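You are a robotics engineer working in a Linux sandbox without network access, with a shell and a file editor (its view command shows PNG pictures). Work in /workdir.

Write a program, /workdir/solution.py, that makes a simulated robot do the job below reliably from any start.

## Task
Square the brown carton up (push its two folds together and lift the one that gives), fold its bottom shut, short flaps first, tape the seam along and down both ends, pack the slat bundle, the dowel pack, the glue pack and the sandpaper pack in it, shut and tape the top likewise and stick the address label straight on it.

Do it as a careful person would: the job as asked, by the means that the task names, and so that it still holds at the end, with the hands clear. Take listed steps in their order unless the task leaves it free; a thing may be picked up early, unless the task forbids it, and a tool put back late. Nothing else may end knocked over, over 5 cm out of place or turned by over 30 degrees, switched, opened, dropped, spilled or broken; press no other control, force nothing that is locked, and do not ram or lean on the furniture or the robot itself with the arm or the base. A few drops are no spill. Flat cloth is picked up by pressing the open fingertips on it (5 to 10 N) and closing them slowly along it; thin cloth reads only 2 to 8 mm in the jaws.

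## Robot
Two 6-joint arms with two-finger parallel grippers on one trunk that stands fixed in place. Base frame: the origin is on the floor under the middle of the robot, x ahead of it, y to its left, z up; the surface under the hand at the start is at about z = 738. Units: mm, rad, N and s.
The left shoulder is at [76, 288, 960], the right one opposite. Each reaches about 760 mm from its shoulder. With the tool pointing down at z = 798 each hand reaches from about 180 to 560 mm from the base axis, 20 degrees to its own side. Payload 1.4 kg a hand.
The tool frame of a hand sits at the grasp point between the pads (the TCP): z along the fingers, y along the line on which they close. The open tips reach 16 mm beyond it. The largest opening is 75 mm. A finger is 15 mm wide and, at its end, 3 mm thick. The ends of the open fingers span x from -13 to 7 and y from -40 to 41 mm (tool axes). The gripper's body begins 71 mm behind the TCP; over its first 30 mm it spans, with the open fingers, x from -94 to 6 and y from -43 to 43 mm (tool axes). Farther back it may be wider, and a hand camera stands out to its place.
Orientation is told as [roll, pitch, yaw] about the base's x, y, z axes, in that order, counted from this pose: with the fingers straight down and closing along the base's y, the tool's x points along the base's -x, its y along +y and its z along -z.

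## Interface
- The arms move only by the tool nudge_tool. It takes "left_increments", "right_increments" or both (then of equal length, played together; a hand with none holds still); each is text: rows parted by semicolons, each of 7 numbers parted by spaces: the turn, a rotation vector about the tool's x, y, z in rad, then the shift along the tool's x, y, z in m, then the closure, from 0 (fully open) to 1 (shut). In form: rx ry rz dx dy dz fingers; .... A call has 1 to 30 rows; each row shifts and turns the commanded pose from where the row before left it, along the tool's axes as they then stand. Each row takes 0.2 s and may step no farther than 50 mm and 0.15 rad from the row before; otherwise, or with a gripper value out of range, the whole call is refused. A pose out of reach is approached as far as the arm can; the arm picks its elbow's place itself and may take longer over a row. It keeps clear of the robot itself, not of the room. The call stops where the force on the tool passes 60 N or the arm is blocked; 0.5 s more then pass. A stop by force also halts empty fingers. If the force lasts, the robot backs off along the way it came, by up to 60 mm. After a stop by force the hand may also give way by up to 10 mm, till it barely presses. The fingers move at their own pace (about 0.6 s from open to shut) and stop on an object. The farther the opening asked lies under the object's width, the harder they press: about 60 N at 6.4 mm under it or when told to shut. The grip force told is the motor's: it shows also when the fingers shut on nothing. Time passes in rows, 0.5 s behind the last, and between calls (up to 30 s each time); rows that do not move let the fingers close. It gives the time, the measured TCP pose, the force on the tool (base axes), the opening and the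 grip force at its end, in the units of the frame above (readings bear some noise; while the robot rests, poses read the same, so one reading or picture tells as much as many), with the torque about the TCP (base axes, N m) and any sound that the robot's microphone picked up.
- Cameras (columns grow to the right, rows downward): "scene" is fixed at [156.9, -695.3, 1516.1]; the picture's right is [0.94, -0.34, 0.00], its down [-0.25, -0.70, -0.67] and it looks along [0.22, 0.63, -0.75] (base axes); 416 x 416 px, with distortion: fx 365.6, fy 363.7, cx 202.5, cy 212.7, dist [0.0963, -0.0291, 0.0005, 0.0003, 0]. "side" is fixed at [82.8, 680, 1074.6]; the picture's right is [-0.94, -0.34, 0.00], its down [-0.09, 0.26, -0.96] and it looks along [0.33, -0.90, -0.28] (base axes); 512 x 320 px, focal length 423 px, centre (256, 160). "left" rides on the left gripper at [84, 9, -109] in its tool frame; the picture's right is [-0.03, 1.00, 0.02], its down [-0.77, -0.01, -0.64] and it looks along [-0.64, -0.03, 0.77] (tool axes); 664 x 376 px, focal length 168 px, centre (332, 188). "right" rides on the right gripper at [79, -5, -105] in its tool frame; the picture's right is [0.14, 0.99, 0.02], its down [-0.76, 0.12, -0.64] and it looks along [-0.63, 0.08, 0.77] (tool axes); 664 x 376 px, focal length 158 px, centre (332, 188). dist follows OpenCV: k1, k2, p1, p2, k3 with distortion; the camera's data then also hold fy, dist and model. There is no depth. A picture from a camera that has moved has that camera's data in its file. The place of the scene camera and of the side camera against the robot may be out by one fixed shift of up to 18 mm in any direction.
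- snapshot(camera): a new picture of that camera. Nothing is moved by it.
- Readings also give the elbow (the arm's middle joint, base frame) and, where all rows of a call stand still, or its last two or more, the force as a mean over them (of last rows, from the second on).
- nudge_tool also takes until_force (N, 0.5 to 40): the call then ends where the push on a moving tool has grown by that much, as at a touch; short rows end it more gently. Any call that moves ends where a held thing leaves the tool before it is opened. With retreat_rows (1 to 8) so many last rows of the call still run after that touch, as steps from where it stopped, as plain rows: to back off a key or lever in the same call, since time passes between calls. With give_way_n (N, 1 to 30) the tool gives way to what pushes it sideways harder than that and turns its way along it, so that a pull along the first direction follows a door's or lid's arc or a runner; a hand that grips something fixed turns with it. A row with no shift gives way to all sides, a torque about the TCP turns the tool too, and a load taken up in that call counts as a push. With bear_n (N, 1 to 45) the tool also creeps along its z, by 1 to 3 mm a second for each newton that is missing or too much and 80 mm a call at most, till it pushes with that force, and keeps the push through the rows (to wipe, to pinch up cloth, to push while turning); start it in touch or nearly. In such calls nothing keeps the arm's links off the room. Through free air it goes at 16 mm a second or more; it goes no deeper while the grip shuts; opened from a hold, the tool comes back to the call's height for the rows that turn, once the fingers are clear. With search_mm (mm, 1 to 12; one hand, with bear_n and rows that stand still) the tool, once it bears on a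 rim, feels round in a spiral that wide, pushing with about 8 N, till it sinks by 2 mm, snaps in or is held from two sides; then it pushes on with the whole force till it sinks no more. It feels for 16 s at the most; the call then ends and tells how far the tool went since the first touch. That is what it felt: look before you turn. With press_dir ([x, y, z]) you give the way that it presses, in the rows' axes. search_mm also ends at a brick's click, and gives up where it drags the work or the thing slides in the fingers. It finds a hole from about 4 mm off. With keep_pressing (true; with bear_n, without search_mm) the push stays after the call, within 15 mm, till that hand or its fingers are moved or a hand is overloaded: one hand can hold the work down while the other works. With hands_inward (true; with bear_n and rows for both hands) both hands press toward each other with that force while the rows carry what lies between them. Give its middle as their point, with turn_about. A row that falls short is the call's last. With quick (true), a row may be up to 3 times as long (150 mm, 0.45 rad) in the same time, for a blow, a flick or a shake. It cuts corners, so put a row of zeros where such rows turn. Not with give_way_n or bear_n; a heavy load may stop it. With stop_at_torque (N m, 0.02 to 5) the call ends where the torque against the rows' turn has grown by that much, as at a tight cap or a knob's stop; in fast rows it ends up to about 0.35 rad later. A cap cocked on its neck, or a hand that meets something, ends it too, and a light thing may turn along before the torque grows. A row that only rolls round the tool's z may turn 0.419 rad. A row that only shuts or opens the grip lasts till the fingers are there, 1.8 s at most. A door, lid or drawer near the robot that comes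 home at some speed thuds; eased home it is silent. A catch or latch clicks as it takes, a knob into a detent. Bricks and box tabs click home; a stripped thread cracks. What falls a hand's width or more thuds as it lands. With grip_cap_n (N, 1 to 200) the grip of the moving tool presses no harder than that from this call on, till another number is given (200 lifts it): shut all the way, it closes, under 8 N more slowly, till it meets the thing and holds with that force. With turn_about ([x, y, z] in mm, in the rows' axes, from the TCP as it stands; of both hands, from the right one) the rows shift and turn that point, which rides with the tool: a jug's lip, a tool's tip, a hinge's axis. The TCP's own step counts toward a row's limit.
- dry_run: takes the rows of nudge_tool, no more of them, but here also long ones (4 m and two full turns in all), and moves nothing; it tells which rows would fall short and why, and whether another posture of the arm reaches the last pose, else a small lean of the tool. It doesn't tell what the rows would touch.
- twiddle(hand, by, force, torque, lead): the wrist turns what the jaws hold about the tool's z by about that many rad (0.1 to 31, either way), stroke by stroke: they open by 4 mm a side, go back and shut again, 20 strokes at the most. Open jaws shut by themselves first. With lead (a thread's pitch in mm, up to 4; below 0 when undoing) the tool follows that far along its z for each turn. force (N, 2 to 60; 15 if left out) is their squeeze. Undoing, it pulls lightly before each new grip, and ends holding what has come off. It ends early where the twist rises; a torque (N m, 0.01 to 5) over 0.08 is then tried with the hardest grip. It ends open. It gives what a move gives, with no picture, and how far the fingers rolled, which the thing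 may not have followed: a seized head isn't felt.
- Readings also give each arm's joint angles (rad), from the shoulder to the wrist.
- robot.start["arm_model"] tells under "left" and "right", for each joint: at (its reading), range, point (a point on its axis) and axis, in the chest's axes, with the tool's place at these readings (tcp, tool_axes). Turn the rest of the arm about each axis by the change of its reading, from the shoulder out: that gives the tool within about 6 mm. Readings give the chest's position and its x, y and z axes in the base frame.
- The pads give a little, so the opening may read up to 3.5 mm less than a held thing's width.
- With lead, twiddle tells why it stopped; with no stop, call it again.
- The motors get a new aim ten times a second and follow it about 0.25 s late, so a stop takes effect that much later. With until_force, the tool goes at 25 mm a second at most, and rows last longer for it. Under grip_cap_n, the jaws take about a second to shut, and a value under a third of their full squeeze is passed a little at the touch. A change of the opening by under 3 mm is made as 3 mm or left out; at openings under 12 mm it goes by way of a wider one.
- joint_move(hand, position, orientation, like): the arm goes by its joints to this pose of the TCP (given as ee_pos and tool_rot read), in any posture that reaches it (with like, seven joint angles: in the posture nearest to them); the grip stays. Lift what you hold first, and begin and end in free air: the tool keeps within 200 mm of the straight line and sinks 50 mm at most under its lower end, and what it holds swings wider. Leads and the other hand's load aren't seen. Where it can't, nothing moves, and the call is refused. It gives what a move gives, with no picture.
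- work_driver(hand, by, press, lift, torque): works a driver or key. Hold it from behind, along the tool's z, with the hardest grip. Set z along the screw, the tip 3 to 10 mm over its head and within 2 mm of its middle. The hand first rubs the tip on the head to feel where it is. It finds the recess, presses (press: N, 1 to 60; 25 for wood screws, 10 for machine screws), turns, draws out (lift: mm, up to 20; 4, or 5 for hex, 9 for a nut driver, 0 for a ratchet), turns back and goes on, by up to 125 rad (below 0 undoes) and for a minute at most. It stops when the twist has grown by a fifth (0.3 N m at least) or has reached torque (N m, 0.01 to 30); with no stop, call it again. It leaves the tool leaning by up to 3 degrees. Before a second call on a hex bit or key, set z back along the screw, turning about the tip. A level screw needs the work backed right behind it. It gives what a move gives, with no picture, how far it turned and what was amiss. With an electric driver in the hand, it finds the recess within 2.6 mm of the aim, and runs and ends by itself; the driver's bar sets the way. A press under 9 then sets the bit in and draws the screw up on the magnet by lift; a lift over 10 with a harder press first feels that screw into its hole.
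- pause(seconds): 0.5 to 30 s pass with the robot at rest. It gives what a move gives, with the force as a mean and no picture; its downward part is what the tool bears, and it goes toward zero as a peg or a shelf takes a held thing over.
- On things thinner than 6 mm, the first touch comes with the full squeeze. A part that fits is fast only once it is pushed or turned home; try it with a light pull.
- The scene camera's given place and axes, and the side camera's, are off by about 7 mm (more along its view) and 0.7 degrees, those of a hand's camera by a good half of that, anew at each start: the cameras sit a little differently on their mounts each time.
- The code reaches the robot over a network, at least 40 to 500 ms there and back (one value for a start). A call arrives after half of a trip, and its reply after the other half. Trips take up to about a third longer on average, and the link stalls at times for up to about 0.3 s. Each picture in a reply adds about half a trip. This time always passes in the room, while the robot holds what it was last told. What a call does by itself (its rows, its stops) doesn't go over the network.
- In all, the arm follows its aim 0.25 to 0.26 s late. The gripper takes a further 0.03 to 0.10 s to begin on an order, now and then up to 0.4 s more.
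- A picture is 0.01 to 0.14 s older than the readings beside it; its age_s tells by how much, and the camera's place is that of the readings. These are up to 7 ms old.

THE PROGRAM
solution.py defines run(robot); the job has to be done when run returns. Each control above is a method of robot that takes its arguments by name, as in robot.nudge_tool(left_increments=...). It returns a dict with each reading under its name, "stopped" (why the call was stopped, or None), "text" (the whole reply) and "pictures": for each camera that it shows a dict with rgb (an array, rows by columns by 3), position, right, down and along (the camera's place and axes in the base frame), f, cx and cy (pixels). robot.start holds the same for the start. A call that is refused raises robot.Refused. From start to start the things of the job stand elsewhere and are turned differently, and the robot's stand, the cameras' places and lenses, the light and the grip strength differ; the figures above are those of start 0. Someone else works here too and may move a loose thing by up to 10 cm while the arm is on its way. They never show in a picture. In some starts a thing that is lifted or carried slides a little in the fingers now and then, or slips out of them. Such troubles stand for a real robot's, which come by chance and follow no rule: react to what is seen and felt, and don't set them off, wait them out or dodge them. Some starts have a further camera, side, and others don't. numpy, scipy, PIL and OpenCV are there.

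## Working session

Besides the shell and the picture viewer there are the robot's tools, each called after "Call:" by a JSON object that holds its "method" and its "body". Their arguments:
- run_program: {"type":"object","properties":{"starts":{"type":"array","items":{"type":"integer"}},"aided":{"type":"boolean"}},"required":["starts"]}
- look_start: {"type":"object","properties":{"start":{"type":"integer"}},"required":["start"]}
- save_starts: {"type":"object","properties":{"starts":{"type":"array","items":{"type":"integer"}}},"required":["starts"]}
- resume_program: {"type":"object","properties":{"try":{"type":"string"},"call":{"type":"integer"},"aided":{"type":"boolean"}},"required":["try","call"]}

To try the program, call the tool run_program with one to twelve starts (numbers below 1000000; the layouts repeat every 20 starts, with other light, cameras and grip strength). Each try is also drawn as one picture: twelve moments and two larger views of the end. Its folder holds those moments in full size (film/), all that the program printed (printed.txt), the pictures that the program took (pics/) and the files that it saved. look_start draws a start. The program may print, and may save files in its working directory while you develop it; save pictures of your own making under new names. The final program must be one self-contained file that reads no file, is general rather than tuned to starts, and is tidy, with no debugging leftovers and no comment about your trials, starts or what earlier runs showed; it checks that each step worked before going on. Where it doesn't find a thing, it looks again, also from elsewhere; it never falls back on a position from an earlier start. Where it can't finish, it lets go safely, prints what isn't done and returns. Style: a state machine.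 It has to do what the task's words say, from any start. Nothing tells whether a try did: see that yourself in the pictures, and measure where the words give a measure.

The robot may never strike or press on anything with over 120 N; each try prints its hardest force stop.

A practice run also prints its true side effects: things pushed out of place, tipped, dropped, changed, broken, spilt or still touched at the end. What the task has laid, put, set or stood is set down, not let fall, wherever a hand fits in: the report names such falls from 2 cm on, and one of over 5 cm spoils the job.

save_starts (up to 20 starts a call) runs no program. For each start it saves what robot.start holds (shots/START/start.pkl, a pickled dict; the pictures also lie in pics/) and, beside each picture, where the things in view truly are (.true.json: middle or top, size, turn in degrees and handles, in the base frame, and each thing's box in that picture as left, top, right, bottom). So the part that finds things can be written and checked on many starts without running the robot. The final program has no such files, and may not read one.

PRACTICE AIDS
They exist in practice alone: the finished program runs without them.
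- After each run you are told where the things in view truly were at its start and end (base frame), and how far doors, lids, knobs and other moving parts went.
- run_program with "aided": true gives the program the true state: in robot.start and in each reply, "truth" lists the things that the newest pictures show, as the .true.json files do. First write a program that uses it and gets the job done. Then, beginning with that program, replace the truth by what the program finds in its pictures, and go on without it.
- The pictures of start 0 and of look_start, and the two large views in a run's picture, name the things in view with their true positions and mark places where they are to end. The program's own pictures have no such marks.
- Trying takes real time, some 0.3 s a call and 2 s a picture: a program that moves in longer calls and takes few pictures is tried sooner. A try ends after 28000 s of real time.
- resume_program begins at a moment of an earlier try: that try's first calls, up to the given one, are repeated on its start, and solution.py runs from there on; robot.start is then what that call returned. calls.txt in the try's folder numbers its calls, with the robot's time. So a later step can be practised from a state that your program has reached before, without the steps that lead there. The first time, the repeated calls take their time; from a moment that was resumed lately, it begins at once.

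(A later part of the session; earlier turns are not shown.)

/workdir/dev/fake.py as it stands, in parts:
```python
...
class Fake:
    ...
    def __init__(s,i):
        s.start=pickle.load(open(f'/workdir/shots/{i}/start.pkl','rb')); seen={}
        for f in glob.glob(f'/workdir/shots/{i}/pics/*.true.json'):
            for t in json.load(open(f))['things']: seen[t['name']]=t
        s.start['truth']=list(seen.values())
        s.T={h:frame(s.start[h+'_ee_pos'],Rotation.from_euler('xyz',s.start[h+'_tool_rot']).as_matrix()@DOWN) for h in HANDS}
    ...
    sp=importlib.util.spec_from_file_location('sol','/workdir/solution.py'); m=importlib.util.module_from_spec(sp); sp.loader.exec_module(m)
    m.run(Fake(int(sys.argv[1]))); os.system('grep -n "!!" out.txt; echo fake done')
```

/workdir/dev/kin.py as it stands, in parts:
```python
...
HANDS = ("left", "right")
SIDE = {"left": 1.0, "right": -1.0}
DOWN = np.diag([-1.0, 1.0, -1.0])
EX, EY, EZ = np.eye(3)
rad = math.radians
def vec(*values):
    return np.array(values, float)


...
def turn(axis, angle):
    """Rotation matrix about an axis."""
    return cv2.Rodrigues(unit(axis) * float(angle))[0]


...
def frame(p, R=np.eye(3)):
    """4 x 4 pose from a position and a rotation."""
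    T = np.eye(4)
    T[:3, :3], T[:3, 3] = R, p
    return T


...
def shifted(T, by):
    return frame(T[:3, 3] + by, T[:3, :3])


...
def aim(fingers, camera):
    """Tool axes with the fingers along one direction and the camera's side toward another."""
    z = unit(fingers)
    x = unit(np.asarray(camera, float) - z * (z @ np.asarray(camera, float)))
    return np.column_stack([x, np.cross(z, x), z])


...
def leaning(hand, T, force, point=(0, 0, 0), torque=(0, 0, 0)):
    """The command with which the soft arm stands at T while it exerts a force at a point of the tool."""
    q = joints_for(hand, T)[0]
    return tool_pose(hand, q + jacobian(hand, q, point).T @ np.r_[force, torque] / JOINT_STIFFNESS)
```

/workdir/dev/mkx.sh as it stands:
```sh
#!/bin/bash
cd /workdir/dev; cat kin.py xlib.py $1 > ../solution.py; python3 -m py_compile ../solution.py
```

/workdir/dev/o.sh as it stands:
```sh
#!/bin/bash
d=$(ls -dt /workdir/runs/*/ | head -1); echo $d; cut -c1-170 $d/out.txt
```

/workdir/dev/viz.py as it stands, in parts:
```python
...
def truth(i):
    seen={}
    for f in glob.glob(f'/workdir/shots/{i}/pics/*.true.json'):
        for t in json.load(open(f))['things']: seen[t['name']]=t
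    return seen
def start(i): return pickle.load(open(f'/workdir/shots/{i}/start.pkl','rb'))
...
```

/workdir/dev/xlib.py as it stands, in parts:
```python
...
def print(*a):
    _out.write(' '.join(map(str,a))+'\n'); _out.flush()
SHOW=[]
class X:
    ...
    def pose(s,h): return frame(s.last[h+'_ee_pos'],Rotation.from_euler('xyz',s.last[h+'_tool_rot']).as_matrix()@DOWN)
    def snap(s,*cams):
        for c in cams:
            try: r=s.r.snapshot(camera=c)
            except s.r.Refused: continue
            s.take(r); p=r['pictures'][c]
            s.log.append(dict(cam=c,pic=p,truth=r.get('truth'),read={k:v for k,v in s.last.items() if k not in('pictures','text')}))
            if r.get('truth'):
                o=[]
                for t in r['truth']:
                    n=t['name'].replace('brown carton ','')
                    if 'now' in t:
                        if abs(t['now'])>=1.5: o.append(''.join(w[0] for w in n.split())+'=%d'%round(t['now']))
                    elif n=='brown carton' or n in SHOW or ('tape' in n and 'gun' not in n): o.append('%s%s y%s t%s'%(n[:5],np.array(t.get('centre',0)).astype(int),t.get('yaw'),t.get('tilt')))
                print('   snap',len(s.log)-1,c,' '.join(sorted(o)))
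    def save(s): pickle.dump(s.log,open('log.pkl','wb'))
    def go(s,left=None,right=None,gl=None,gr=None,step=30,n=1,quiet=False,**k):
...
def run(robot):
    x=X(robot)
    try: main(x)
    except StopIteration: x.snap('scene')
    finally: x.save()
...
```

```bash
cd /workdir/dev && ./o.sh; python3 sheet.py - 5 260 scene
```

```text
/workdir/runs/018_start5/
   snap 0 side brown[332  -5 743] y-92.0 t0 bw=106 lw=74 rw=74
   snap 1 scene brown[332  -5 743] y-92.0 t0 bw=106 lw=74 rw=74
   snap 2 scene brown[332   1 743] y-92.0 t0 bw=71 lw=109 rw=109
   snap 3 side brown[332   1 743] y-92.0 t0 bw=105 lw=75 rw=75
   snap 4 scene brown[332   1 743] y-92.0 t0 bw=105 lw=75 rw=75
   snap 5 scene brown[332   8 743] y-92.0 t0 bw=72 lw=108 rw=108
r t 113.7 at [326.5  -3.2 837.7] err [-2.5 -3.7 -0.5] [0.  0.2 0.1] F [-0.9, -1.8, -0.4] w 0.0 
   snap 6 scene brown[335  89 743] y-91.0 t0 bw=70 lw=110 rw=110
   snap 7 side brown[335  91 743] y-91.0 t0 bw=105 lw=75 rw=75
   snap 8 scene brown[335  91 743] y-91.0 t0 bw=105 lw=75 rw=75
   snap 9 scene brown[341  83 743] y-87.0 t0 bw=67 lw=113 rw=113
r t 130.1 at [333.5 119.1 867.1] err [ 1.3 14.3 51.1] [7.2 0.4 0.9] F [-1.6, -5.7, 14.1] w 0.0 
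   snap 10 scene brown[350 135 743] y-87.0 t0 bw=45 lw=135 rw=135
   snap 11 side brown[350 139 743] y-87.0 t0 bw=94 lw=86 rw=86
   snap 12 scene brown[350 139 743] y-87.0 t0 bw=94 lw=86 rw=86
   snap 13 scene brown[351 129 743] y-87.0 t0 bw=66 lw=114 rw=114
  !! reach right -0.01 [0.91, 1.38, 0.35, 1.26, 1.43, 0.87] 10 11
r t 146.7 at [359.8 176.3 876.6] err [14.  15.1 79.9] [ 9.9 -2.  -0.2] F [1.1, -5.5, 17.3] w 0.0 
   snap 14 scene brown[358 185 743] y-87.0 t0 bw=45 lw=135 rw=135
  !! reach right -0.01 [0.91, 1.38, 0.35, 1.26, 1.43, 0.87] 0 21
   snap 15 side brown[358 187 743] y-87.0 t0 bw=90 lw=90 rw=90
   snap 16 scene brown[358 187 743] y-87.0 t0 bw=90 lw=90 rw=90
/workdir/runs/018_start5 13
```

View /workdir/pics/z.png

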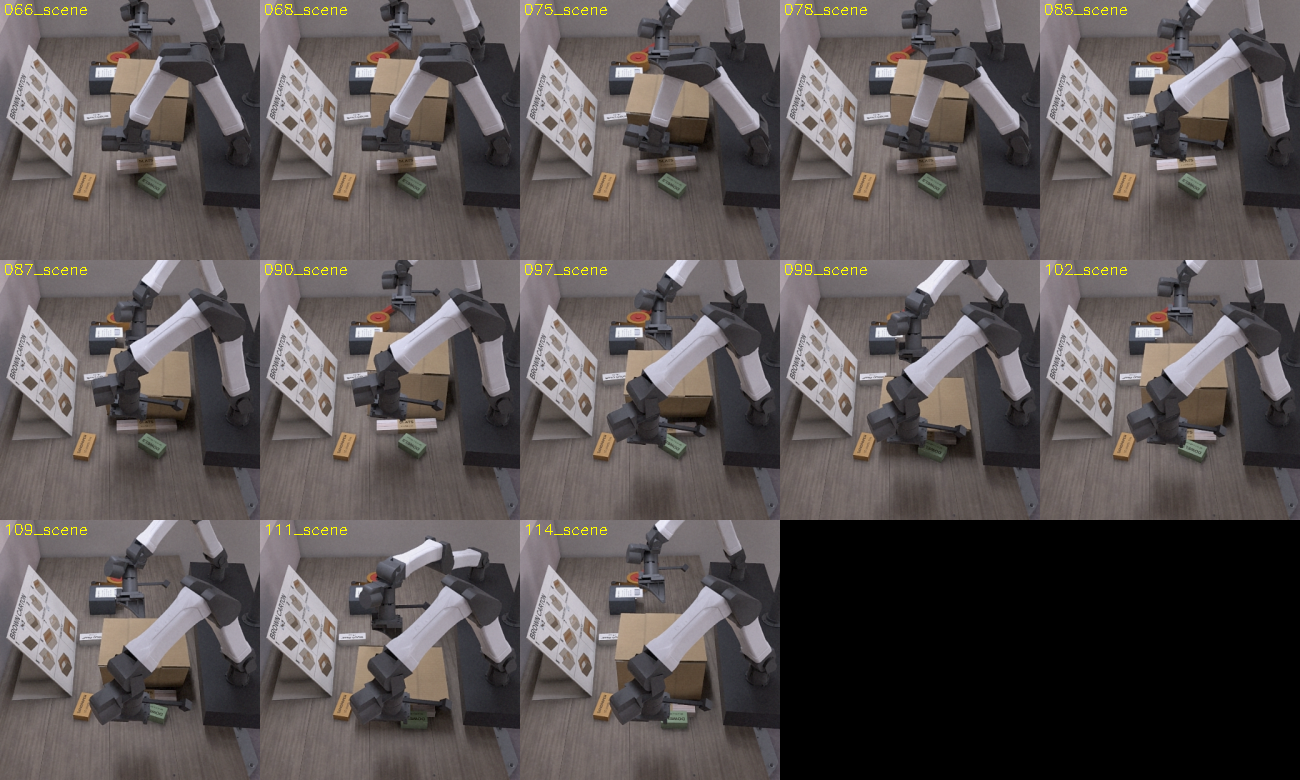

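```bash
cd /workdir/dev
python3 - <<'E'
s=open('fake.py').read()
s=s.replace("""        s.start=pickle.load(open(f'/workdir/shots/{i}/start.pkl','rb')); seen={}
""","""        run=None
        if len(i)==3: run=glob.glob(f'/workdir/runs/{i}_*')[0]; i=int(run.split('start')[1])%20
        s.start=pickle.load(open(f'/workdir/shots/{i}/start.pkl','rb')); seen={}
""").replace("""        s.start['truth']=list""","""        if run:
            for l in pickle.load(open(run+'/log.pkl','rb')):
                s.start.update(l['read']); seen.update({t['name']:t for t in l['truth']})
        s.start['truth']=list""").replace("Fake(int(sys.argv[1]))","Fake(sys.argv[1])")
open('fake.py','w').write(s)
E
cat > x1.py <<'E'
def main(x):
    x.snap('side','scene')
    c=x.truth['brown carton']; K=frame([*c['centre'][:2],741+89],turn(EZ,rad(c['yaw']+90)))
    tip=(0,0,16)
    def H(h,K,phi,out=0,F=0):
        s=SIDE[h]; a=rad(40)
        T=K@frame([0,s*(124+out),0],turn(EY,rad(phi))@aim([0,-s*math.cos(a),-math.sin(a)],EZ))@frame([0,0,-16])
        return leaning(h,T,K[:3,:3]@vec(0,-s*F,0),tip) if F else T
    B=lambda *a,**k:[H(h,*a,**k) for h in HANDS]
    x.go(*[shifted(T,[0,0,120]) for T in B(K,-30,40)],gl=0,gr=0,quiet=True)
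    x.go(*B(K,-65,30),quiet=True); x.snap('scene','left')
    x.go(*B(K,-65,-5),step=8); x.go(*B(K,-65,-5,4),step=8); x.snap('scene')
    K1=shifted(K,[0,0,85]); K2=frame([370,0,741+175])
    x.go(*B(K1,-65,-5,4),step=15); x.snap('scene')
    x.go(*B(K2,-65,-5,4),step=15); x.snap('scene')
    x.go(*[[H(h,K2,p,-5,4) for p in range(-65,26,5)] for h in HANDS],step=15); x.snap('scene','side')
    K3=frame([370,0,741+135])
    x.go(*B(K3,25,-5,4),step=8); x.snap('scene')
    x.go(*B(K3,25,-5,0),step=8,quiet=True)
    x.go(*B(K3,25,30,0),step=8,quiet=True); x.snap('scene','side','left','right')
    for k,t in x.truth.items(): print(k,t.get('centre'),t.get('pivot'),t.get('axis'))
E
./mkx.sh x1.py; python3 fake.py 018; tail -1 ../runs/018*/calls.txt
```

```text
fake done
97 151.8 s snapshot
```

Call:
{"method": "resume_program", "body": {"try": "018_start5", "call": 97, "aided": true}}

```text
start 5: the program ran to its end; ended at 176 s after 24 calls; force stops 0; side effects: carton right is still touched; picture: runs/019_start5/film.png
truly, at the start (base frame, mm): brown carton middle [253.0, 16.0, 743.0], turned -90.0 degrees; slat bundle middle [331.0, 262.0, 752.0], turned -170.0 degrees; brown carton inside top [208.0, 16.0, 829.0], turned -90.0 degrees; dowel pack middle [310.0, 343.0, 756.0], turned -34.0 degrees; glue pack middle [477.0, 31.0, 757.0], turned 16.0 degrees; sandpaper pack middle [522.0, 357.0, 752.0], turned -97.0 degrees; address label middle [512.0, -216.0, 816.0], turned -84.0 degrees; brown carton back wall middle [253.0, -154.0, 752.0], turned to 178.0 degrees (shut 90.0, open 0.0); brown carton back top flap middle [347.0, -154.0, 752.0], turned to 0.0 degrees (shut 90.0, open 0.0); brown carton left wall middle [252.0, 51.0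, 749.0], turned to 2.0 degrees (shut 90.0, open 0.0); brown carton front top flap middle [346.0, 16.0, 743.0], turned to 0.0 degrees (shut 90.0, open 0.0); brown carton back bottom flap middle [160.0, -154.0, 752.0], turned to 0.0 degrees (shut 90.0, open 0.0); brown carton left top flap middle [342.0, 51.0, 749.0], turned to 0.0 degrees (shut 90.0, open 0.0); brown carton front bottom flap middle [159.0, 15.0, 743.0], turned to 0.0 degrees (shut 90.0, open 0.0); brown carton left bottom flap middle [162.0, 51.0, 749.0], turned to 0.0 degrees (shut 90.0, open 0.0); label feeder middle [538.0, -213.0, 778.0], turned -84.0 degrees
truly, at the end (base frame, mm): brown carton middle [370.0, -33.0, 745.0], turned -84.0 degrees; slat bundle middle [339.0, 345.0, 752.0], turned -178.0 degrees; dowel pack middle [304.0, 389.0, 756.0], turned 2.0 degrees; glue pack middle [565.0, -5.0, 757.0], turned 43.0 degrees; sandpaper pack middle [522.0, 357.0, 752.0], turned -97.0 degrees; address label middle [512.0, -216.0, 816.0], turned -84.0 degrees; brown carton left wall middle [361.0, 89.0, 831.0], turned to 89.8 degrees (shut 90.0, open 0.0); brown carton right wall middle [387.0, -154.0, 831.0], turned to 89.8 degrees (shut 90.0, open 0.0); brown carton left top flap middle [451.0, 97.0, 828.0], turned to 1.2 degrees (shut 90.0, open 0.0); brown carton back wall middle [377.0, -32.0, 918.0], turned to 90.2 degrees (shut 90.0, open 0.0); brown carton right top flap middle [476.0, -144.0, 828.0], turned to -0.2 degrees (shut 90.0, open 0.0); brown carton left bottom flap middle [272.0, 78.0, 835.0], turned to 1.2 degrees (shut 90.0, open 0.0); brown carton right bottom flap middle [297.0, -163.0, 835.0], turned to 0.0 degrees (shut 90.0, open 0.0); brown carton back top flap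 middle [471.0, -23.0, 915.0], turned to -0.2 degrees (shut 90.0, open 0.0); brown carton back bottom flap middle [284.0, -42.0, 922.0], turned to 0.0 degrees (shut 90.0, open 0.0); label feeder middle [538.0, -213.0, 778.0], turned -84.0 degrees
truly, parts that move: brown carton back wall turns from 90 (shut) to 0 (open) degrees: 178 at the start, 45 to 178 on the way, 90.2 at the end; brown carton back top flap turns from 90 (shut) to 0 (open) degrees: 0 at the start, -0.2 to 0 on the way, -0.2 at the end; brown carton left wall turns from 90 (shut) to 0 (open) degrees: 2 at the start, 2 to 135 on the way, 89.8 at the end; brown carton front top flap turns from 90 (shut) to 0 (open) degrees: 0 at the start, 0 to 1 on the way, 0.8 at the end; brown carton back bottom flap turns from 90 (shut) to 0 (open) degrees: 0 at the start, 0 to 0 on the way, 0 at the end; brown carton left top flap turns from 90 (shut) to 0 (open) degrees: 0 at the start, 0 to 1.3 on the way, 1.2 at the end; brown carton front bottom flap turns from 90 (shut) to 0 (open) degrees: 0 at the start, 0 to 1 on the way, 1 at the end; brown carton left bottom flap turns from 90 (shut) to 0 (open) degrees: 0 at the start, 0 to 1.5 on the way, 1.2 at the end
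```

```bash
cd /workdir/dev && ./o.sh; python3 sheet.py - 4 330
```

```text
/workdir/runs/019_start5/
   snap 0 side brown[358 187 743] y-87.0 t0 bw=90 lw=90 rw=90
   snap 1 scene brown[358 187 743] y-87.0 t0 bw=90 lw=90 rw=90
   snap 2 scene brown[358 187 743] y-87.0 t0 bw=90 lw=90 rw=90
   snap 3 left bw=90 lw=90 rw=90
l t 159.2 at [343.3 320.  832.8] err [ 1.5  2.4 -1.5] [ 0.9 -0.   0.5] F [-0.7, 2.4, 3.0] w 74.9 
r t 159.2 at [354.5  52.9 837. ] err [-1.1 -2.5  2.7] [ 0.4 -0.2  0.3] F [0.2, -1.3, 0.7] w 74.9 
l t 160.2 at [341.2 318.  834.8] err [ 4.2  9.  -1.3] [ 2.2 -0.9  1. ] F [-0.8, 2.4, 0.0] w 74.9 
r t 160.2 at [354.1  54.4 836.4] err [  6.5 -10.1  -5.5] [-0.9  1.1 -2.3] F [1.2, -3.3, -1.2] w 74.9 
   snap 4 scene bw=92 lw=88 rw=88
l t 162.2 at [339.4 312.8 917.3] err [ 1.3  3.  -3.7] [1.3 0.3 0.6] F [0.2, 2.0, -1.4] w 74.9 
r t 162.2 at [351.   58.  921.7] err [ 4.1 -6.  -4.6] [-0.3  0.6 -1.3] F [0.2, -0.7, -1.6] w 74.9 
   snap 5 scene bw=75 lw=105 rw=105
l t 165.6 at [356.9 129.  921.4] err [ 3.4  4.7 -1.4] [ 0.9 -0.2  1.5] F [-1.7, 2.8, -0.2] w 74.9 
r t 165.6 at [ 356.2 -127.7  920.5] err [ 2.7 -3.4 -2.3] [-0.4  0.2 -1. ] F [0.4, -2.6, 1.1] w 74.9 
   snap 6 scene bw=69 lw=111 rw=111
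l t 170.4 at [373.  128.8 926.7] err [-1.   4.8 -3.5] [1.6 0.4 0.2] F [-1.5, 2.8, 0.2] w 74.9 
r t 170.4 at [ 375.6 -127.   939.8] err [ 1.6 -3.   9.6] [ 1.7 -0.9 -0.6] F [-1.5, -2.6, 3.2] w 74.9 
   snap 7 scene bw=73 lw=107 rw=107
   snap 8 side bw=73 lw=107 rw=107
l t 172.4 at [375.  129.7 887.2] err [ 1.   5.7 -3. ] [1.8 0.3 0.2] F [-1.0, 2.9, -0.2] w 74.9 
r t 172.4 at [ 385.  -119.9  932.7] err [11.   4.1 42.5] [ 8.  -3.9 -1.8] F [0.0, 0.0, 10.2] w 74.6 
   snap 9 scene bw=73 lw=107 rw=107
   snap 10 scene bw=90 lw=90 rw=90
   snap 11 side bw=90 lw=90 rw=90
   snap 12 left brown[370 -33 745] y-84.0 t2 bw=90 lw=90 rw=90
   snap 13 right brown[370 -33 745] y-84.0 t2 bw=90 lw=90 rw=90
brown carton [370.0, -33.0, 745.0] None None
slat bundle [339.0, 345.0, 752.0] None None
inside None None None
dowel pack [304.0, 389.0, 756.0] None None
glue pack [565.0, -5.0, 757.0] None None
sandpaper pack [522.0, 357.0, 752.0] None None
address label [512.0, -216.0, 816.0] None None
right wall [387.0, -154.0, 831.0] [383.0, -152.0, 746.0] [-0.99, -0.1, 0.04]
right bottom flap [297.0, -163.0, 835.0] [340.0, -159.0, 833.0] [-0.04, 0.0, -1.0]
right top flap [476.0, -144.0, 828.0] [433.0, -149.0, 829.0] [0.04, 0.0, 1.0]
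left wall [361.0, 89.0, 831.0] [365.0, 87.0, 916.0] [-0.99, -0.1, 0.04]
left bottom flap [272.0, 78.0, 835.0] [315.0, 84.0, 833.0] [0.04, 0.0, 1.0]
left top flap [451.0, 97.0, 828.0] [408.0, 94.0, 830.0] [-0.04, 0.0, -1.0]
back wall [377.0, -32.0, 918.0] [390.0, -152.0, 916.0] [-0.99, -0.1, 0.04]
label feeder [538.0, -213.0, 778.0] None None
back bottom flap [284.0, -42.0, 922.0] [327.0, -38.0, 920.0] [0.1, -0.99, 0.0]
front bottom flap [277.0, -43.0, 749.0] [320.0, -38.0, 747.0] [-0.1, 0.99, 0.0]
back top flap [471.0, -23.0, 915.0] [428.0, -27.0, 916.0] [-0.1, 0.99, 0.0]
front top flap [457.0, 208.0, 783.0] [415.0, 202.0, 782.0] [0.15, -0.93, -0.33]
/workdir/runs/019_start5 15
```

View /workdir/pics/z.png

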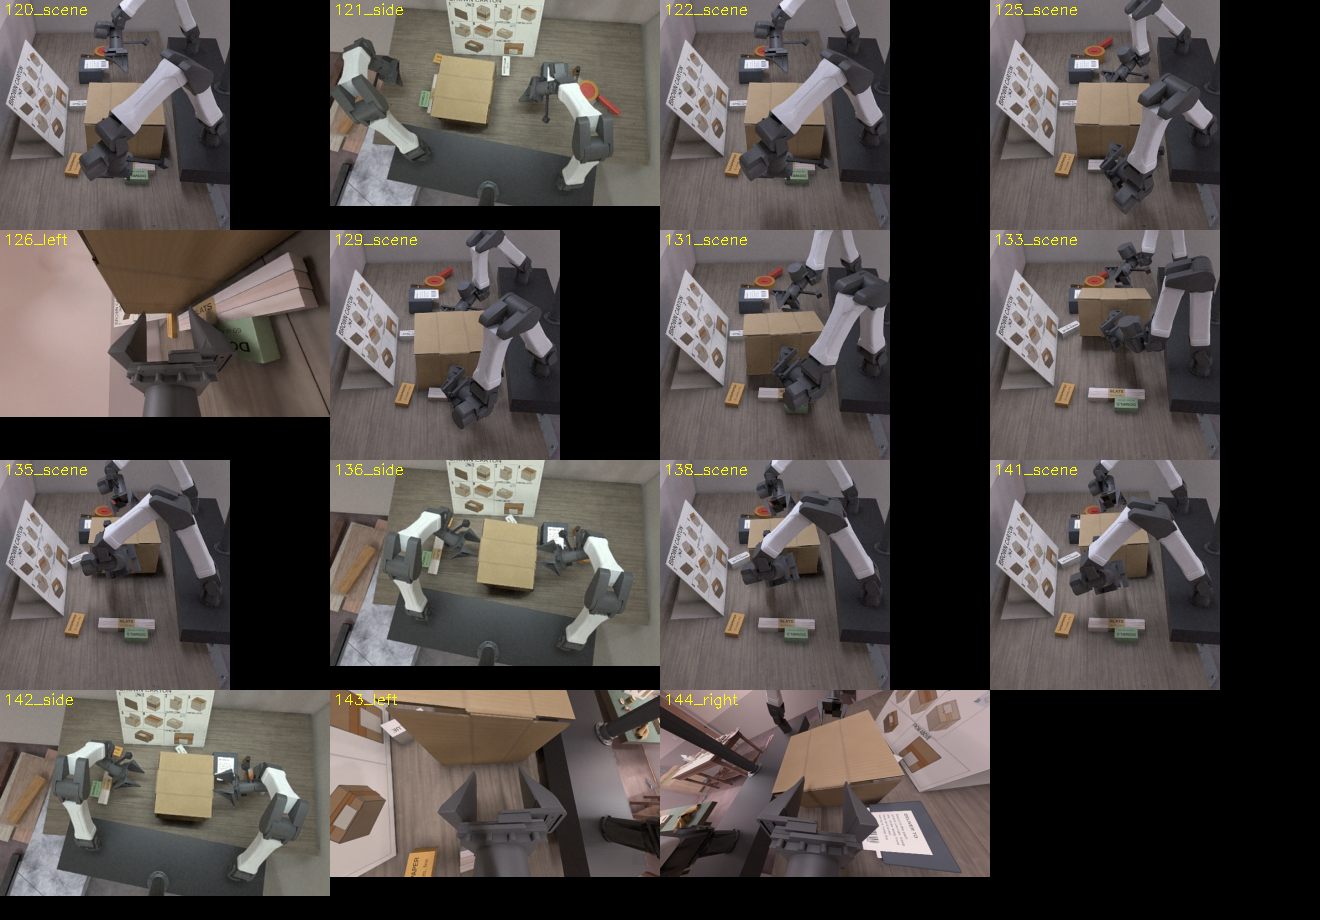

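```bash
cd /workdir/dev && sed -i 's/,-5,4)/,-10,9)/g; s/-65,-5)/-65,-10)/; s/\[370,0,741/[360,30,741/g' x1.py && sed -i '$d' x1.py && python3 - <<'E'
s=open('xlib.py').read()
s=s.replace("""                print('   snap'""","""                K=carton_frame(r['truth'])
                if K is not None: s.K=K; o.append('K%s rpy%s'%(K[:3,3].round().astype(int),Rotation.from_matrix(K[:3,:3]).as_euler('YXZ'[::-1],degrees=True).round().astype(int)))
                print('   snap'""").replace("elif n=='brown carton' or n in SHOW","elif n in SHOW").replace("if abs(t['now'])>=1.5:","if abs(t['now'])>=2.5 and n not in('back wall','right wall'):")
s+='''
def carton_frame(truth):
    """body frame: origin middle, y toward the left wall, z toward the top, x toward the front wall"""
    t={k['name'].replace('brown carton ',''):k for k in truth}; A=[];B=[]
    a=rad(t['left wall']['now'] if 'left wall' in t else t['right wall']['now'] if 'right wall' in t else 180-t['back wall']['now'] if 'back wall' in t else 90)
    s,c=math.sin(a),math.cos(a)
    for n,(px,py,h) in dict(front=(87*s,87*c,50.5),back=(-87*s,-87*c,50.5),left=(0,122,46.5),right=(0,-122,46.5)).items():
        for e,sg in(('top',1),('bottom',-1)):
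            k='%s %s flap'%(n,e)
            if k in t: A.append([px,py,sg*h]); B.append(t[k]['pivot'])
        k=n+' wall' if n!='front' else 'brown carton'
        if k in t: A.append([px,py,0]); B.append(t[k]['centre'])
    A=np.array(A,float);B=np.array(B,float)
    if len(A)<3 or np.linalg.svd(A-A.mean(0))[1][1]<5: return None
    R=Rotation.align_vectors(B-B.mean(0),A-A.mean(0))[0].as_matrix()
    return frame(B.mean(0)-R@A.mean(0),R)
'''
open('xlib.py','w').write(s)
E
./mkx.sh x1.py; python3 fake.py 018; head -3 /tmp/fake/out.txt
```

```text
fake done
   snap 0 side K[355 173 828] rpy[-1 -8 92] lw=90
   snap 1 scene K[355 173 828] rpy[-1 -8 92] lw=90
  >> ['']
```

Call:
{"method": "resume_program", "body": {"try": "018_start5", "call": 97, "aided": true}}

```text
start 5: the program crashed; ended at 152 s after 2 calls; force stops 0; side effects: none; picture: runs/020_start5/film.png
truly, at the start (base frame, mm): brown carton middle [253.0, 16.0, 743.0], turned -90.0 degrees; slat bundle middle [331.0, 262.0, 752.0], turned -170.0 degrees; brown carton inside top [208.0, 16.0, 829.0], turned -90.0 degrees; dowel pack middle [310.0, 343.0, 756.0], turned -34.0 degrees; glue pack middle [477.0, 31.0, 757.0], turned 16.0 degrees; sandpaper pack middle [522.0, 357.0, 752.0], turned -97.0 degrees; address label middle [512.0, -216.0, 816.0], turned -84.0 degrees; brown carton back wall middle [253.0, -154.0, 752.0], turned to 178.0 degrees (shut 90.0, open 0.0); brown carton back top flap middle [347.0, -154.0, 752.0], turned to 0.0 degrees (shut 90.0, open 0.0); brown carton left wall middle [252.0, 51.0, 749.0], turned to 2.0 degrees (shut 90.0, open 0.0); brown carton front top flap middle [346.0, 16.0, 743.0], turned to 0.0 degrees (shut 90.0, open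 0.0); brown carton back bottom flap middle [160.0, -154.0, 752.0], turned to 0.0 degrees (shut 90.0, open 0.0); brown carton left top flap middle [342.0, 51.0, 749.0], turned to 0.0 degrees (shut 90.0, open 0.0); brown carton front bottom flap middle [159.0, 15.0, 743.0], turned to 0.0 degrees (shut 90.0, open 0.0); brown carton left bottom flap middle [162.0, 51.0, 749.0], turned to 0.0 degrees (shut 90.0, open 0.0); label feeder middle [538.0, -213.0, 778.0], turned -84.0 degrees
truly, at the end (base frame, mm): slat bundle middle [338.0, 352.0, 752.0], turned -177.0 degrees; dowel pack middle [303.0, 395.0, 756.0], turned 3.0 degrees; glue pack middle [549.0, 32.0, 757.0], turned 8.0 degrees; sandpaper pack middle [522.0, 357.0, 752.0], turned -97.0 degrees; address label middle [512.0, -216.0, 816.0], turned -84.0 degrees; brown carton right wall middle [365.0, 66.0, 830.0], turned to 90.5 degrees (shut 90.0, open 0.0); brown carton right bottom flap middle [275.0, 61.0, 829.0], turned to 0.0 degrees (shut 90.0, open 0.0); brown carton right top flap middle [454.0, 71.0, 829.0], turned to -1.2 degrees (shut 90.0, open 0.0); brown carton left wall middle [351.0, 310.0, 829.0], turned to 90.5 degrees (shut 90.0, open 0.0); brown carton left bottom flap middle [261.0, 304.0, 829.0], turned to 1.2 degrees (shut 90.0, open 0.0); brown carton left top flap middle [440.0, 314.0, 829.0], turned to 1.2 degrees (shut 90.0, open 0.0); brown carton back wall middle [357.0, 189.0, 916.0], turned to 89.5 degrees (shut 90.0, open 0.0); label feeder middle [538.0, -213.0, 778.0], turned -84.0 degrees; brown carton back bottom flap middle [264.0, 184.0, 916.0], turned to 0.0 degrees (shut 90.0, open 0.0); brown carton back top flap middle [451.0, 194.0, 916.0], turned to -0.2 degrees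 (shut 90.0, open 0.0); brown carton front bottom flap middle [264.0, 182.0, 743.0], turned to 0.2 degrees (shut 90.0, open 0.0)
truly, parts that move: brown carton back wall turns from 90 (shut) to 0 (open) degrees: 178 at the start, 89.5 to 178 on the way, 89.5 at the end; brown carton back top flap turns from 90 (shut) to 0 (open) degrees: 0 at the start, -0.2 to 0 on the way, -0.2 at the end; brown carton left wall turns from 90 (shut) to 0 (open) degrees: 2 at the start, 2 to 90.5 on the way, 90.5 at the end; brown carton front top flap turns from 90 (shut) to 0 (open) degrees: 0 at the start, 0 to 0 on the way, 0 at the end; brown carton back bottom flap turns from 90 (shut) to 0 (open) degrees: 0 at the start, 0 to 0 on the way, 0 at the end; brown carton left top flap turns from 90 (shut) to 0 (open) degrees: 0 at the start, 0 to 1.2 on the way, 1.2 at the end; brown carton front bottom flap turns from 90 (shut) to 0 (open) degrees: 0 at the start, 0 to 0.2 on the way, 0.2 at the end; brown carton left bottom flap turns from 90 (shut) to 0 (open) degrees: 0 at the start, 0 to 1.2 on the way, 1.2 at the end
Traceback (most recent call last):
  File "solution.py", line 209, in run
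    try: main(x)
         ~~~~^^^
  File "solution.py", line 240, in main
    c=x.truth['brown carton']; K=frame([*c['centre'][:2],741+89],turn(EZ,rad(c['yaw']+90)))
      ~~~~~~~^^^^^^^^^^^^^^^^
KeyError: 'brown carton'
```

```bash
cd /workdir/dev && ./o.sh; python3 sheet.py - 4 300 131-150
```

```text
/workdir/runs/020_start5/
   snap 0 side K[358 188 829] rpy[ 3  0 90] lw=90
   snap 1 scene K[358 188 829] rpy[ 3  0 90] lw=90Traceback (most recent call last):
  File "/workdir/dev/sheet.py", line 23, in <module>
    cv2.imwrite('/workdir/pics/z.png',np.vstack([np.hstack(out[i:i+cols]) for i in range(0,len(out),cols)]))
                                      ~~~~~~~~~^^^^^^^^^^^^^^^^^^^^^^^^^^^^^^^^^^^^^^^^^^^^^^^^^^^^^^^^^^^^
    return _nx.concatenate(arrs, 0, dtype=dtype, casting=casting)
           ~~~~~~~~~~~~~~~^^^^^^^^^^^^^^^^^^^^^^^^^^^^^^^^^^^^^^^
ValueError: need at least one array to concatenate
```

View /workdir/pics/z.png

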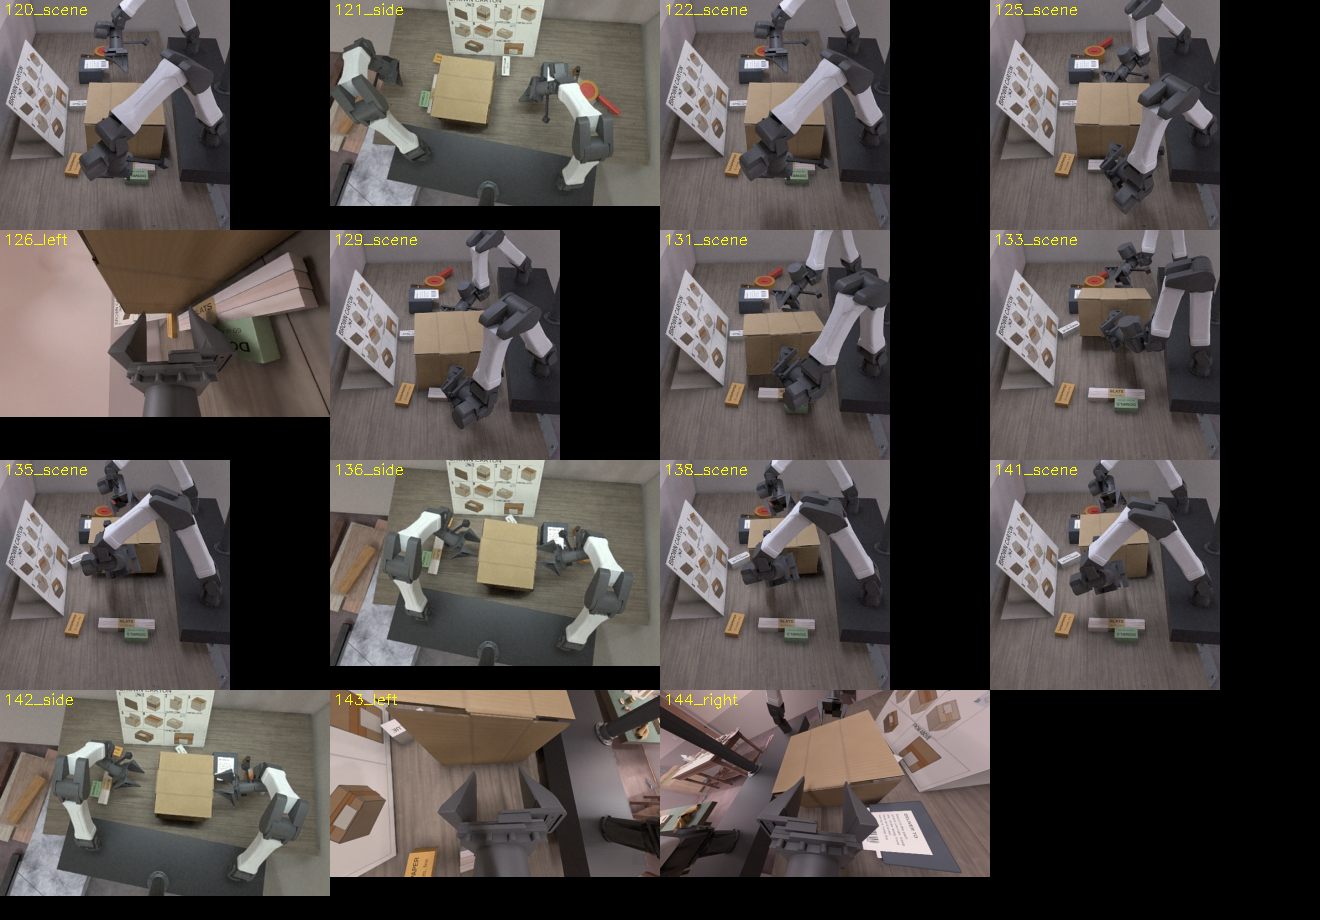

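```bash
cd /workdir/dev && python3 - <<'E'
s=open('x1.py').read()
s=s.replace("c=x.truth['brown carton']; K=frame([*c['centre'][:2],741+89],turn(EZ,rad(c['yaw']+90)))","K=frame([358,188,829],turn(EZ,rad(3)))")
open('x1.py','w').write(s)
E
./mkx.sh x1.py; python3 fake.py 018
```

```text
fake done
```

Call:
{"method": "resume_program", "body": {"try": "018_start5", "call": 97, "aided": true}}

```text
start 5: the program ran to its end; ended at 177 s after 24 calls; force stops 0; side effects: carton left top is still touched; carton back top is still touched; picture: runs/021_start5/film.png
truly, at the start (base frame, mm): brown carton middle [253.0, 16.0, 743.0], turned -90.0 degrees; slat bundle middle [331.0, 262.0, 752.0], turned -170.0 degrees; brown carton inside top [208.0, 16.0, 829.0], turned -90.0 degrees; dowel pack middle [310.0, 343.0, 756.0], turned -34.0 degrees; glue pack middle [477.0, 31.0, 757.0], turned 16.0 degrees; sandpaper pack middle [522.0, 357.0, 752.0], turned -97.0 degrees; address label middle [512.0, -216.0, 816.0], turned -84.0 degrees; brown carton back wall middle [253.0, -154.0, 752.0], turned to 178.0 degrees (shut 90.0, open 0.0); brown carton back top flap middle [347.0, -154.0, 752.0], turned to 0.0 degrees (shut 90.0, open 0.0); brown carton left wall middle [252.0, 51.0, 749.0], turned to 2.0 degrees (shut 90.0, open 0.0); brown carton front top flap middle [346.0, 16.0, 743.0], turned to 0.0 degrees (shut 90.0, open 0.0); brown carton back bottom flap middle [160.0, -154.0, 752.0], turned to 0.0 degrees (shut 90.0, open 0.0); brown carton left top flap middle [342.0, 51.0, 749.0], turned to 0.0 degrees (shut 90.0, open 0.0); brown carton front bottom flap middle [159.0, 15.0, 743.0], turned to 0.0 degrees (shut 90.0, open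 0.0); brown carton left bottom flap middle [162.0, 51.0, 749.0], turned to 0.0 degrees (shut 90.0, open 0.0); label feeder middle [538.0, -213.0, 778.0], turned -84.0 degrees
truly, at the end (base frame, mm): brown carton middle [318.0, 86.0, 747.0], turned -86.0 degrees; slat bundle middle [338.0, 342.0, 752.0], turned -175.0 degrees; dowel pack middle [304.0, 385.0, 756.0], turned 3.0 degrees; glue pack middle [549.0, 32.0, 757.0], turned 8.0 degrees; sandpaper pack middle [522.0, 357.0, 752.0], turned -97.0 degrees; address label middle [512.0, -216.0, 816.0], turned -84.0 degrees; brown carton back wall middle [333.0, 80.0, 920.0], turned to 92.4 degrees (shut 90.0, open 0.0); brown carton back top flap middle [426.0, 85.0, 906.0], turned to 8.0 degrees (shut 90.0, open 0.0); brown carton left top flap middle [408.0, 209.0, 826.0], turned to 1.0 degrees (shut 90.0, open 0.0); brown carton right wall middle [333.0, -39.0, 834.0], turned to 87.6 degrees (shut 90.0, open 0.0); brown carton left wall middle [318.0, 204.0, 833.0], turned to 87.6 degrees (shut 90.0, open 0.0); brown carton right top flap middle [423.0, -33.0, 826.0], turned to 0.5 degrees (shut 90.0, open 0.0); brown carton right bottom flap middle [244.0, -44.0, 841.0], turned to 0.0 degrees (shut 90.0, open 0.0); brown carton back bottom flap middle [240.0, 74.0, 927.0], turned to 0.1 degrees (shut 90.0, open 0.0); brown carton left bottom flap middle [229.0, 198.0, 841.0], turned to 1.2 degrees (shut 90.0, open 0.0); label feeder middle [538.0, -213.0, 778.0], turned -84.0 degrees
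truly, parts that move: brown carton back wall turns from 90 (shut) to 0 (open) degrees: 178 at the start, 89.5 to 178 on the way, 92.4 at the end; brown carton back top flap turns from 90 (shut) to 0 (open) degrees: 0 at the start, -0.2 to 8 on the way, 8 at the end; brown carton left wall turns from 90 (shut) to 0 (open) degrees: 2 at the start, 2 to 90.5 on the way, 87.6 at the end; brown carton front top flap turns from 90 (shut) to 0 (open) degrees: 0 at the start, 0 to 1 on the way, 0.5 at the end; brown carton back bottom flap turns from 90 (shut) to 0 (open) degrees: 0 at the start, 0 to 0.1 on the way, 0.1 at the end; brown carton left top flap turns from 90 (shut) to 0 (open) degrees: 0 at the start, 0 to 1.2 on the way, 1 at the end; brown carton front bottom flap turns from 90 (shut) to 0 (open) degrees: 0 at the start, 0 to 0.9 on the way, 0.9 at the end; brown carton left bottom flap turns from 90 (shut) to 0 (open) degrees: 0 at the start, 0 to 1.2 on the way, 1.2 at the end
```

```bash
cd /workdir/dev && ./o.sh; python3 sheet.py - 4 300 131-150
```

```text
/workdir/runs/021_start5/
   snap 0 side K[358 188 829] rpy[ 3  0 90] lw=90
   snap 1 scene K[358 188 829] rpy[ 3  0 90] lw=90
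   snap 2 scene K[358 188 829] rpy[ 3  0 90] lw=90
   snap 3 left K[358 188 829] rpy[ 3  0 90] lw=90
l t 159.1 at [345.1 319.  831.2] err [ 3.   5.4 -2.1] [ 1.1 -0.3  1.1] F [-0.4, 2.3, 0.9] w 74.9 
r t 159.1 at [357.9  54.2 833.6] err [ 2.6 -7.2  0.3] [-0.   0.1 -1. ] F [0.3, -2.1, 0.7] w 74.9 
l t 160.7 at [341.4 315.4 834.4] err [10.4 20.5 -3.5] [ 4.6 -2.8  2.4] F [-2.3, 9.5, 1.5] w 74.6 
r t 160.7 at [360.1  56.6 834.8] err [ 23.6 -24.8 -15.9] [-2.3  2.9 -7.6] F [1.9, -9.3, -0.9] w 74.9 
   snap 4 scene K[371 185 830] rpy[10  1 90] lw=87
l t 162.8 at [340.8 313.1 916.2] err [ 7.5 16.5 -6.3] [ 4.2 -2.1  2.4] F [-1.3, 10.0, -0.2] w 74.6 
r t 162.8 at [363.6  54.5 914.8] err [ 28.4 -25.7 -19.6] [-2.3  2.6 -8.3] F [3.0, -8.5, -1.4] w 74.9 
   snap 5 scene K[372 183 910] rpy[12  1 90] lw=87
l t 165.9 at [348.2 158.8 916.6] err [14.  17.  -8.4] [ 2.9 -0.8  5.6] F [-0.5, 12.5, 0.5] w 74.9 
r t 165.9 at [ 362.7 -105.9  916.2] err [ 27.9 -24.6 -11.6] [ -2.9   0.2 -10.1] F [2.5, -11.2, -1.7] w 74.9 
   snap 6 scene K[370  25 917] rpy[ 8  1 90] lw=87
l t 170.5 at [367.8 141.1 943.4] err [3.9 0.3 7.5] [-0.8 -1.8  0.6] F [-0.5, -0.4, 0.1] w 74.9 
r t 170.5 at [360.8 -82.  936.1] err [-2.3 -1.4 -1.2] [ 0.  -0.2  0.3] F [-0.5, 0.5, -0.5] w 74.9 
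   snap 7 scene K[320  65 827] rpy[ 4  0 91] lw=76
   snap 8 side K[320  65 827] rpy[ 4  0 91] lw=76
l t 172.7 at [379.  136.4 933.4] err [15.2 -4.4 37.5] [-6.1 -4.7  2.2] F [-1.6, 1.5, 12.1] w 74.4 
r t 172.7 at [370.  -85.6 927. ] err [ 6.6 -5.1 29.5] [ 4.9 -1.3 -1.5] F [-3.4, -8.7, 9.6] w 74.4 
   snap 9 scene K[326  61 830] rpy[ 3  0 95] btf=6 lw=73
   snap 10 scene K[326  83 833] rpy[ 4  0 95] btf=8 lw=88
   snap 11 side K[326  83 833] rpy[ 4  0 95] btf=8 lw=88
   snap 12 left K[326  83 833] rpy[ 4  0 95] btf=8 lw=88
   snap 13 right K[326  83 833] rpy[ 4  0 95] btf=8 lw=88
/workdir/runs/021_start5 9
```

View /workdir/pics/z.png

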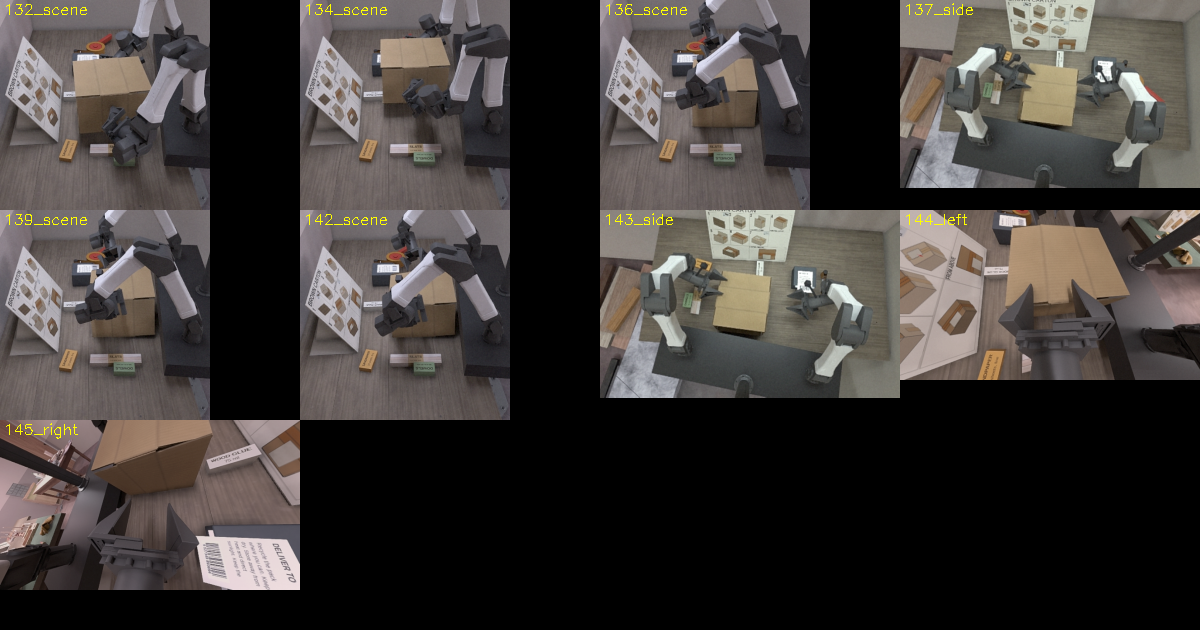

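```bash
cd /workdir/dev
cat > x1.py <<'E'
def main(x):
    x.snap('side')
    K=frame([358,188,829],turn(EZ,rad(3)))
    def H(K,p,a): return K@frame(p,aim([math.cos(rad(a)),0,-math.sin(rad(a))],-EY))
    x.go(left=frame([330,420,960],DOWN),right=shifted(x.pose('right'),[0,-30,80]),gr=0,quiet=True)
    x.go(right=H(K,[-165,-40,115],35),quiet=True); x.snap('right')
    x.go(right=H(K,[-108,-40,95],30),step=10); x.snap('right')
    x.go(right=H(K,[-105,-40,110],30),gr=1,n=4); x.snap('scene')
    K0=frame([358,100,829])
    x.go(right=H(K0,[-90,-40,190],45),step=10); x.snap('scene')
    K0=frame([358,0,829])
    x.go(right=H(K0,[-90,-40,215],60),step=10); x.snap('scene')
    x.go(right=H(K0,[-90,-40,212],75),step=10); x.snap('scene')
    x.go(right=H(K0,[-90,-40,185],88),step=10); x.snap('scene')
    x.go(right=H(K0,[-80,-40,155],95),step=10); x.snap('scene')
    x.go(gr=0,n=3); x.snap('scene','side')
E
./mkx.sh x1.py; python3 fake.py 018
```

```text
fake done
```

Call:
{"method": "resume_program", "body": {"try": "018_start5", "call": 97, "aided": true}}

```text
start 5: the program ran to its end; ended at 160 s after 6 calls; force stops 0; side effects: none; picture: runs/022_start5/film.png
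truly, at the start (base frame, mm): brown carton middle [253.0, 16.0, 743.0], turned -90.0 degrees; slat bundle middle [331.0, 262.0, 752.0], turned -170.0 degrees; brown carton inside top [208.0, 16.0, 829.0], turned -90.0 degrees; dowel pack middle [310.0, 343.0, 756.0], turned -34.0 degrees; glue pack middle [477.0, 31.0, 757.0], turned 16.0 degrees; sandpaper pack middle [522.0, 357.0, 752.0], turned -97.0 degrees; address label middle [512.0, -216.0, 816.0], turned -84.0 degrees; brown carton back wall middle [253.0, -154.0, 752.0], turned to 178.0 degrees (shut 90.0, open 0.0); brown carton back top flap middle [347.0, -154.0, 752.0], turned to 0.0 degrees (shut 90.0, open 0.0); brown carton left wall middle [252.0, 51.0, 749.0], turned to 2.0 degrees (shut 90.0, open 0.0); brown carton front top flap middle [346.0, 16.0, 743.0], turned to 0.0 degrees (shut 90.0, open 0.0); brown carton back bottom flap middle [160.0, -154.0, 752.0], turned to 0.0 degrees (shut 90.0, open 0.0); brown carton left top flap middle [342.0, 51.0, 749.0], turned to 0.0 degrees (shut 90.0, open 0.0); brown carton front bottom flap middle [159.0, 15.0, 743.0], turned to 0.0 degrees (shut 90.0, open 0.0); brown carton left bottom flap middle [162.0, 51.0, 749.0], turned to 0.0 degrees (shut 90.0, open 0.0); label feeder middle [538.0, -213.0, 778.0], turned -84.0 degrees
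truly, at the end (base frame, mm): brown carton middle [351.0, 185.0, 743.0], turned -90.0 degrees; slat bundle middle [338.0, 352.0, 752.0], turned -177.0 degrees; dowel pack middle [303.0, 395.0, 756.0], turned 3.0 degrees; glue pack middle [549.0, 32.0, 757.0], turned 8.0 degrees; sandpaper pack middle [522.0, 357.0, 752.0], turned -97.0 degrees; address label middle [512.0, -216.0, 816.0], turned -84.0 degrees; brown carton back bottom flap middle [257.0, 188.0, 915.0], turned to 1.5 degrees (shut 90.0, open 0.0); brown carton right bottom flap middle [260.0, 65.0, 829.0], turned to 0.0 degrees (shut 90.0, open 0.0); brown carton back wall middle [351.0, 187.0, 916.0], turned to 89.5 degrees (shut 90.0, open 0.0); brown carton right wall middle [350.0, 64.0, 830.0], turned to 90.5 degrees (shut 90.0, open 0.0); brown carton left wall middle [351.0, 308.0, 829.0], turned to 90.5 degrees (shut 90.0, open 0.0); brown carton front bottom flap middle [257.0, 186.0, 743.0], turned to 0.8 degrees (shut 90.0, open 0.0); brown carton left bottom flap middle [261.0, 308.0, 829.0], turned to 1.2 degrees (shut 90.0, open 0.0); brown carton left top flap middle [441.0, 307.0, 829.0], turned to 1.2 degrees (shut 90.0, open 0.0); brown carton back top flap middle [445.0, 187.0, 916.0], turned to -0.1 degrees (shut 90.0, open 0.0); brown carton right top flap middle [440.0, 63.0, 829.0], turned to -1.2 degrees (shut 90.0, open 0.0)
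truly, parts that move: brown carton back wall turns from 90 (shut) to 0 (open) degrees: 178 at the start, 78.4 to 178 on the way, 89.5 at the end; brown carton back top flap turns from 90 (shut) to 0 (open) degrees: 0 at the start, -0.2 to 0 on the way, -0.1 at the end; brown carton left wall turns from 90 (shut) to 0 (open) degrees: 2 at the start, 2 to 101.6 on the way, 90.5 at the end; brown carton front top flap turns from 90 (shut) to 0 (open) degrees: 0 at the start, 0 to 0 on the way, 0 at the end; brown carton back bottom flap turns from 90 (shut) to 0 (open) degrees: 0 at the start, 0 to 1.5 on the way, 1.5 at the end; brown carton left top flap turns from 90 (shut) to 0 (open) degrees: 0 at the start, 0 to 1.2 on the way, 1.2 at the end; brown carton front bottom flap turns from 90 (shut) to 0 (open) degrees: 0 at the start, 0 to 0.8 on the way, 0.8 at the end; brown carton left bottom flap turns from 90 (shut) to 0 (open) degrees: 0 at the start, 0 to 1.2 on the way, 1.2 at the end
```

```bash
cd /workdir/dev && ./o.sh; python3 sheet.py - 4 300
```

```text
/workdir/runs/022_start5/
   snap 0 side K[358 188 829] rpy[ 3  0 90] lw=90
   snap 1 right K[351 198 828] rpy[ 0  0 90] lw=99
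  >> ['right hand out of reach, approached as far as the arm can: row 5 (row 5: the arm would meet the other arm; short by 8.0 mm and 0.017 rad)']
   snap 2 scene K[351 186 829] rpy[ 0  0 90] lw=90
/workdir/runs/022_start5 4
```

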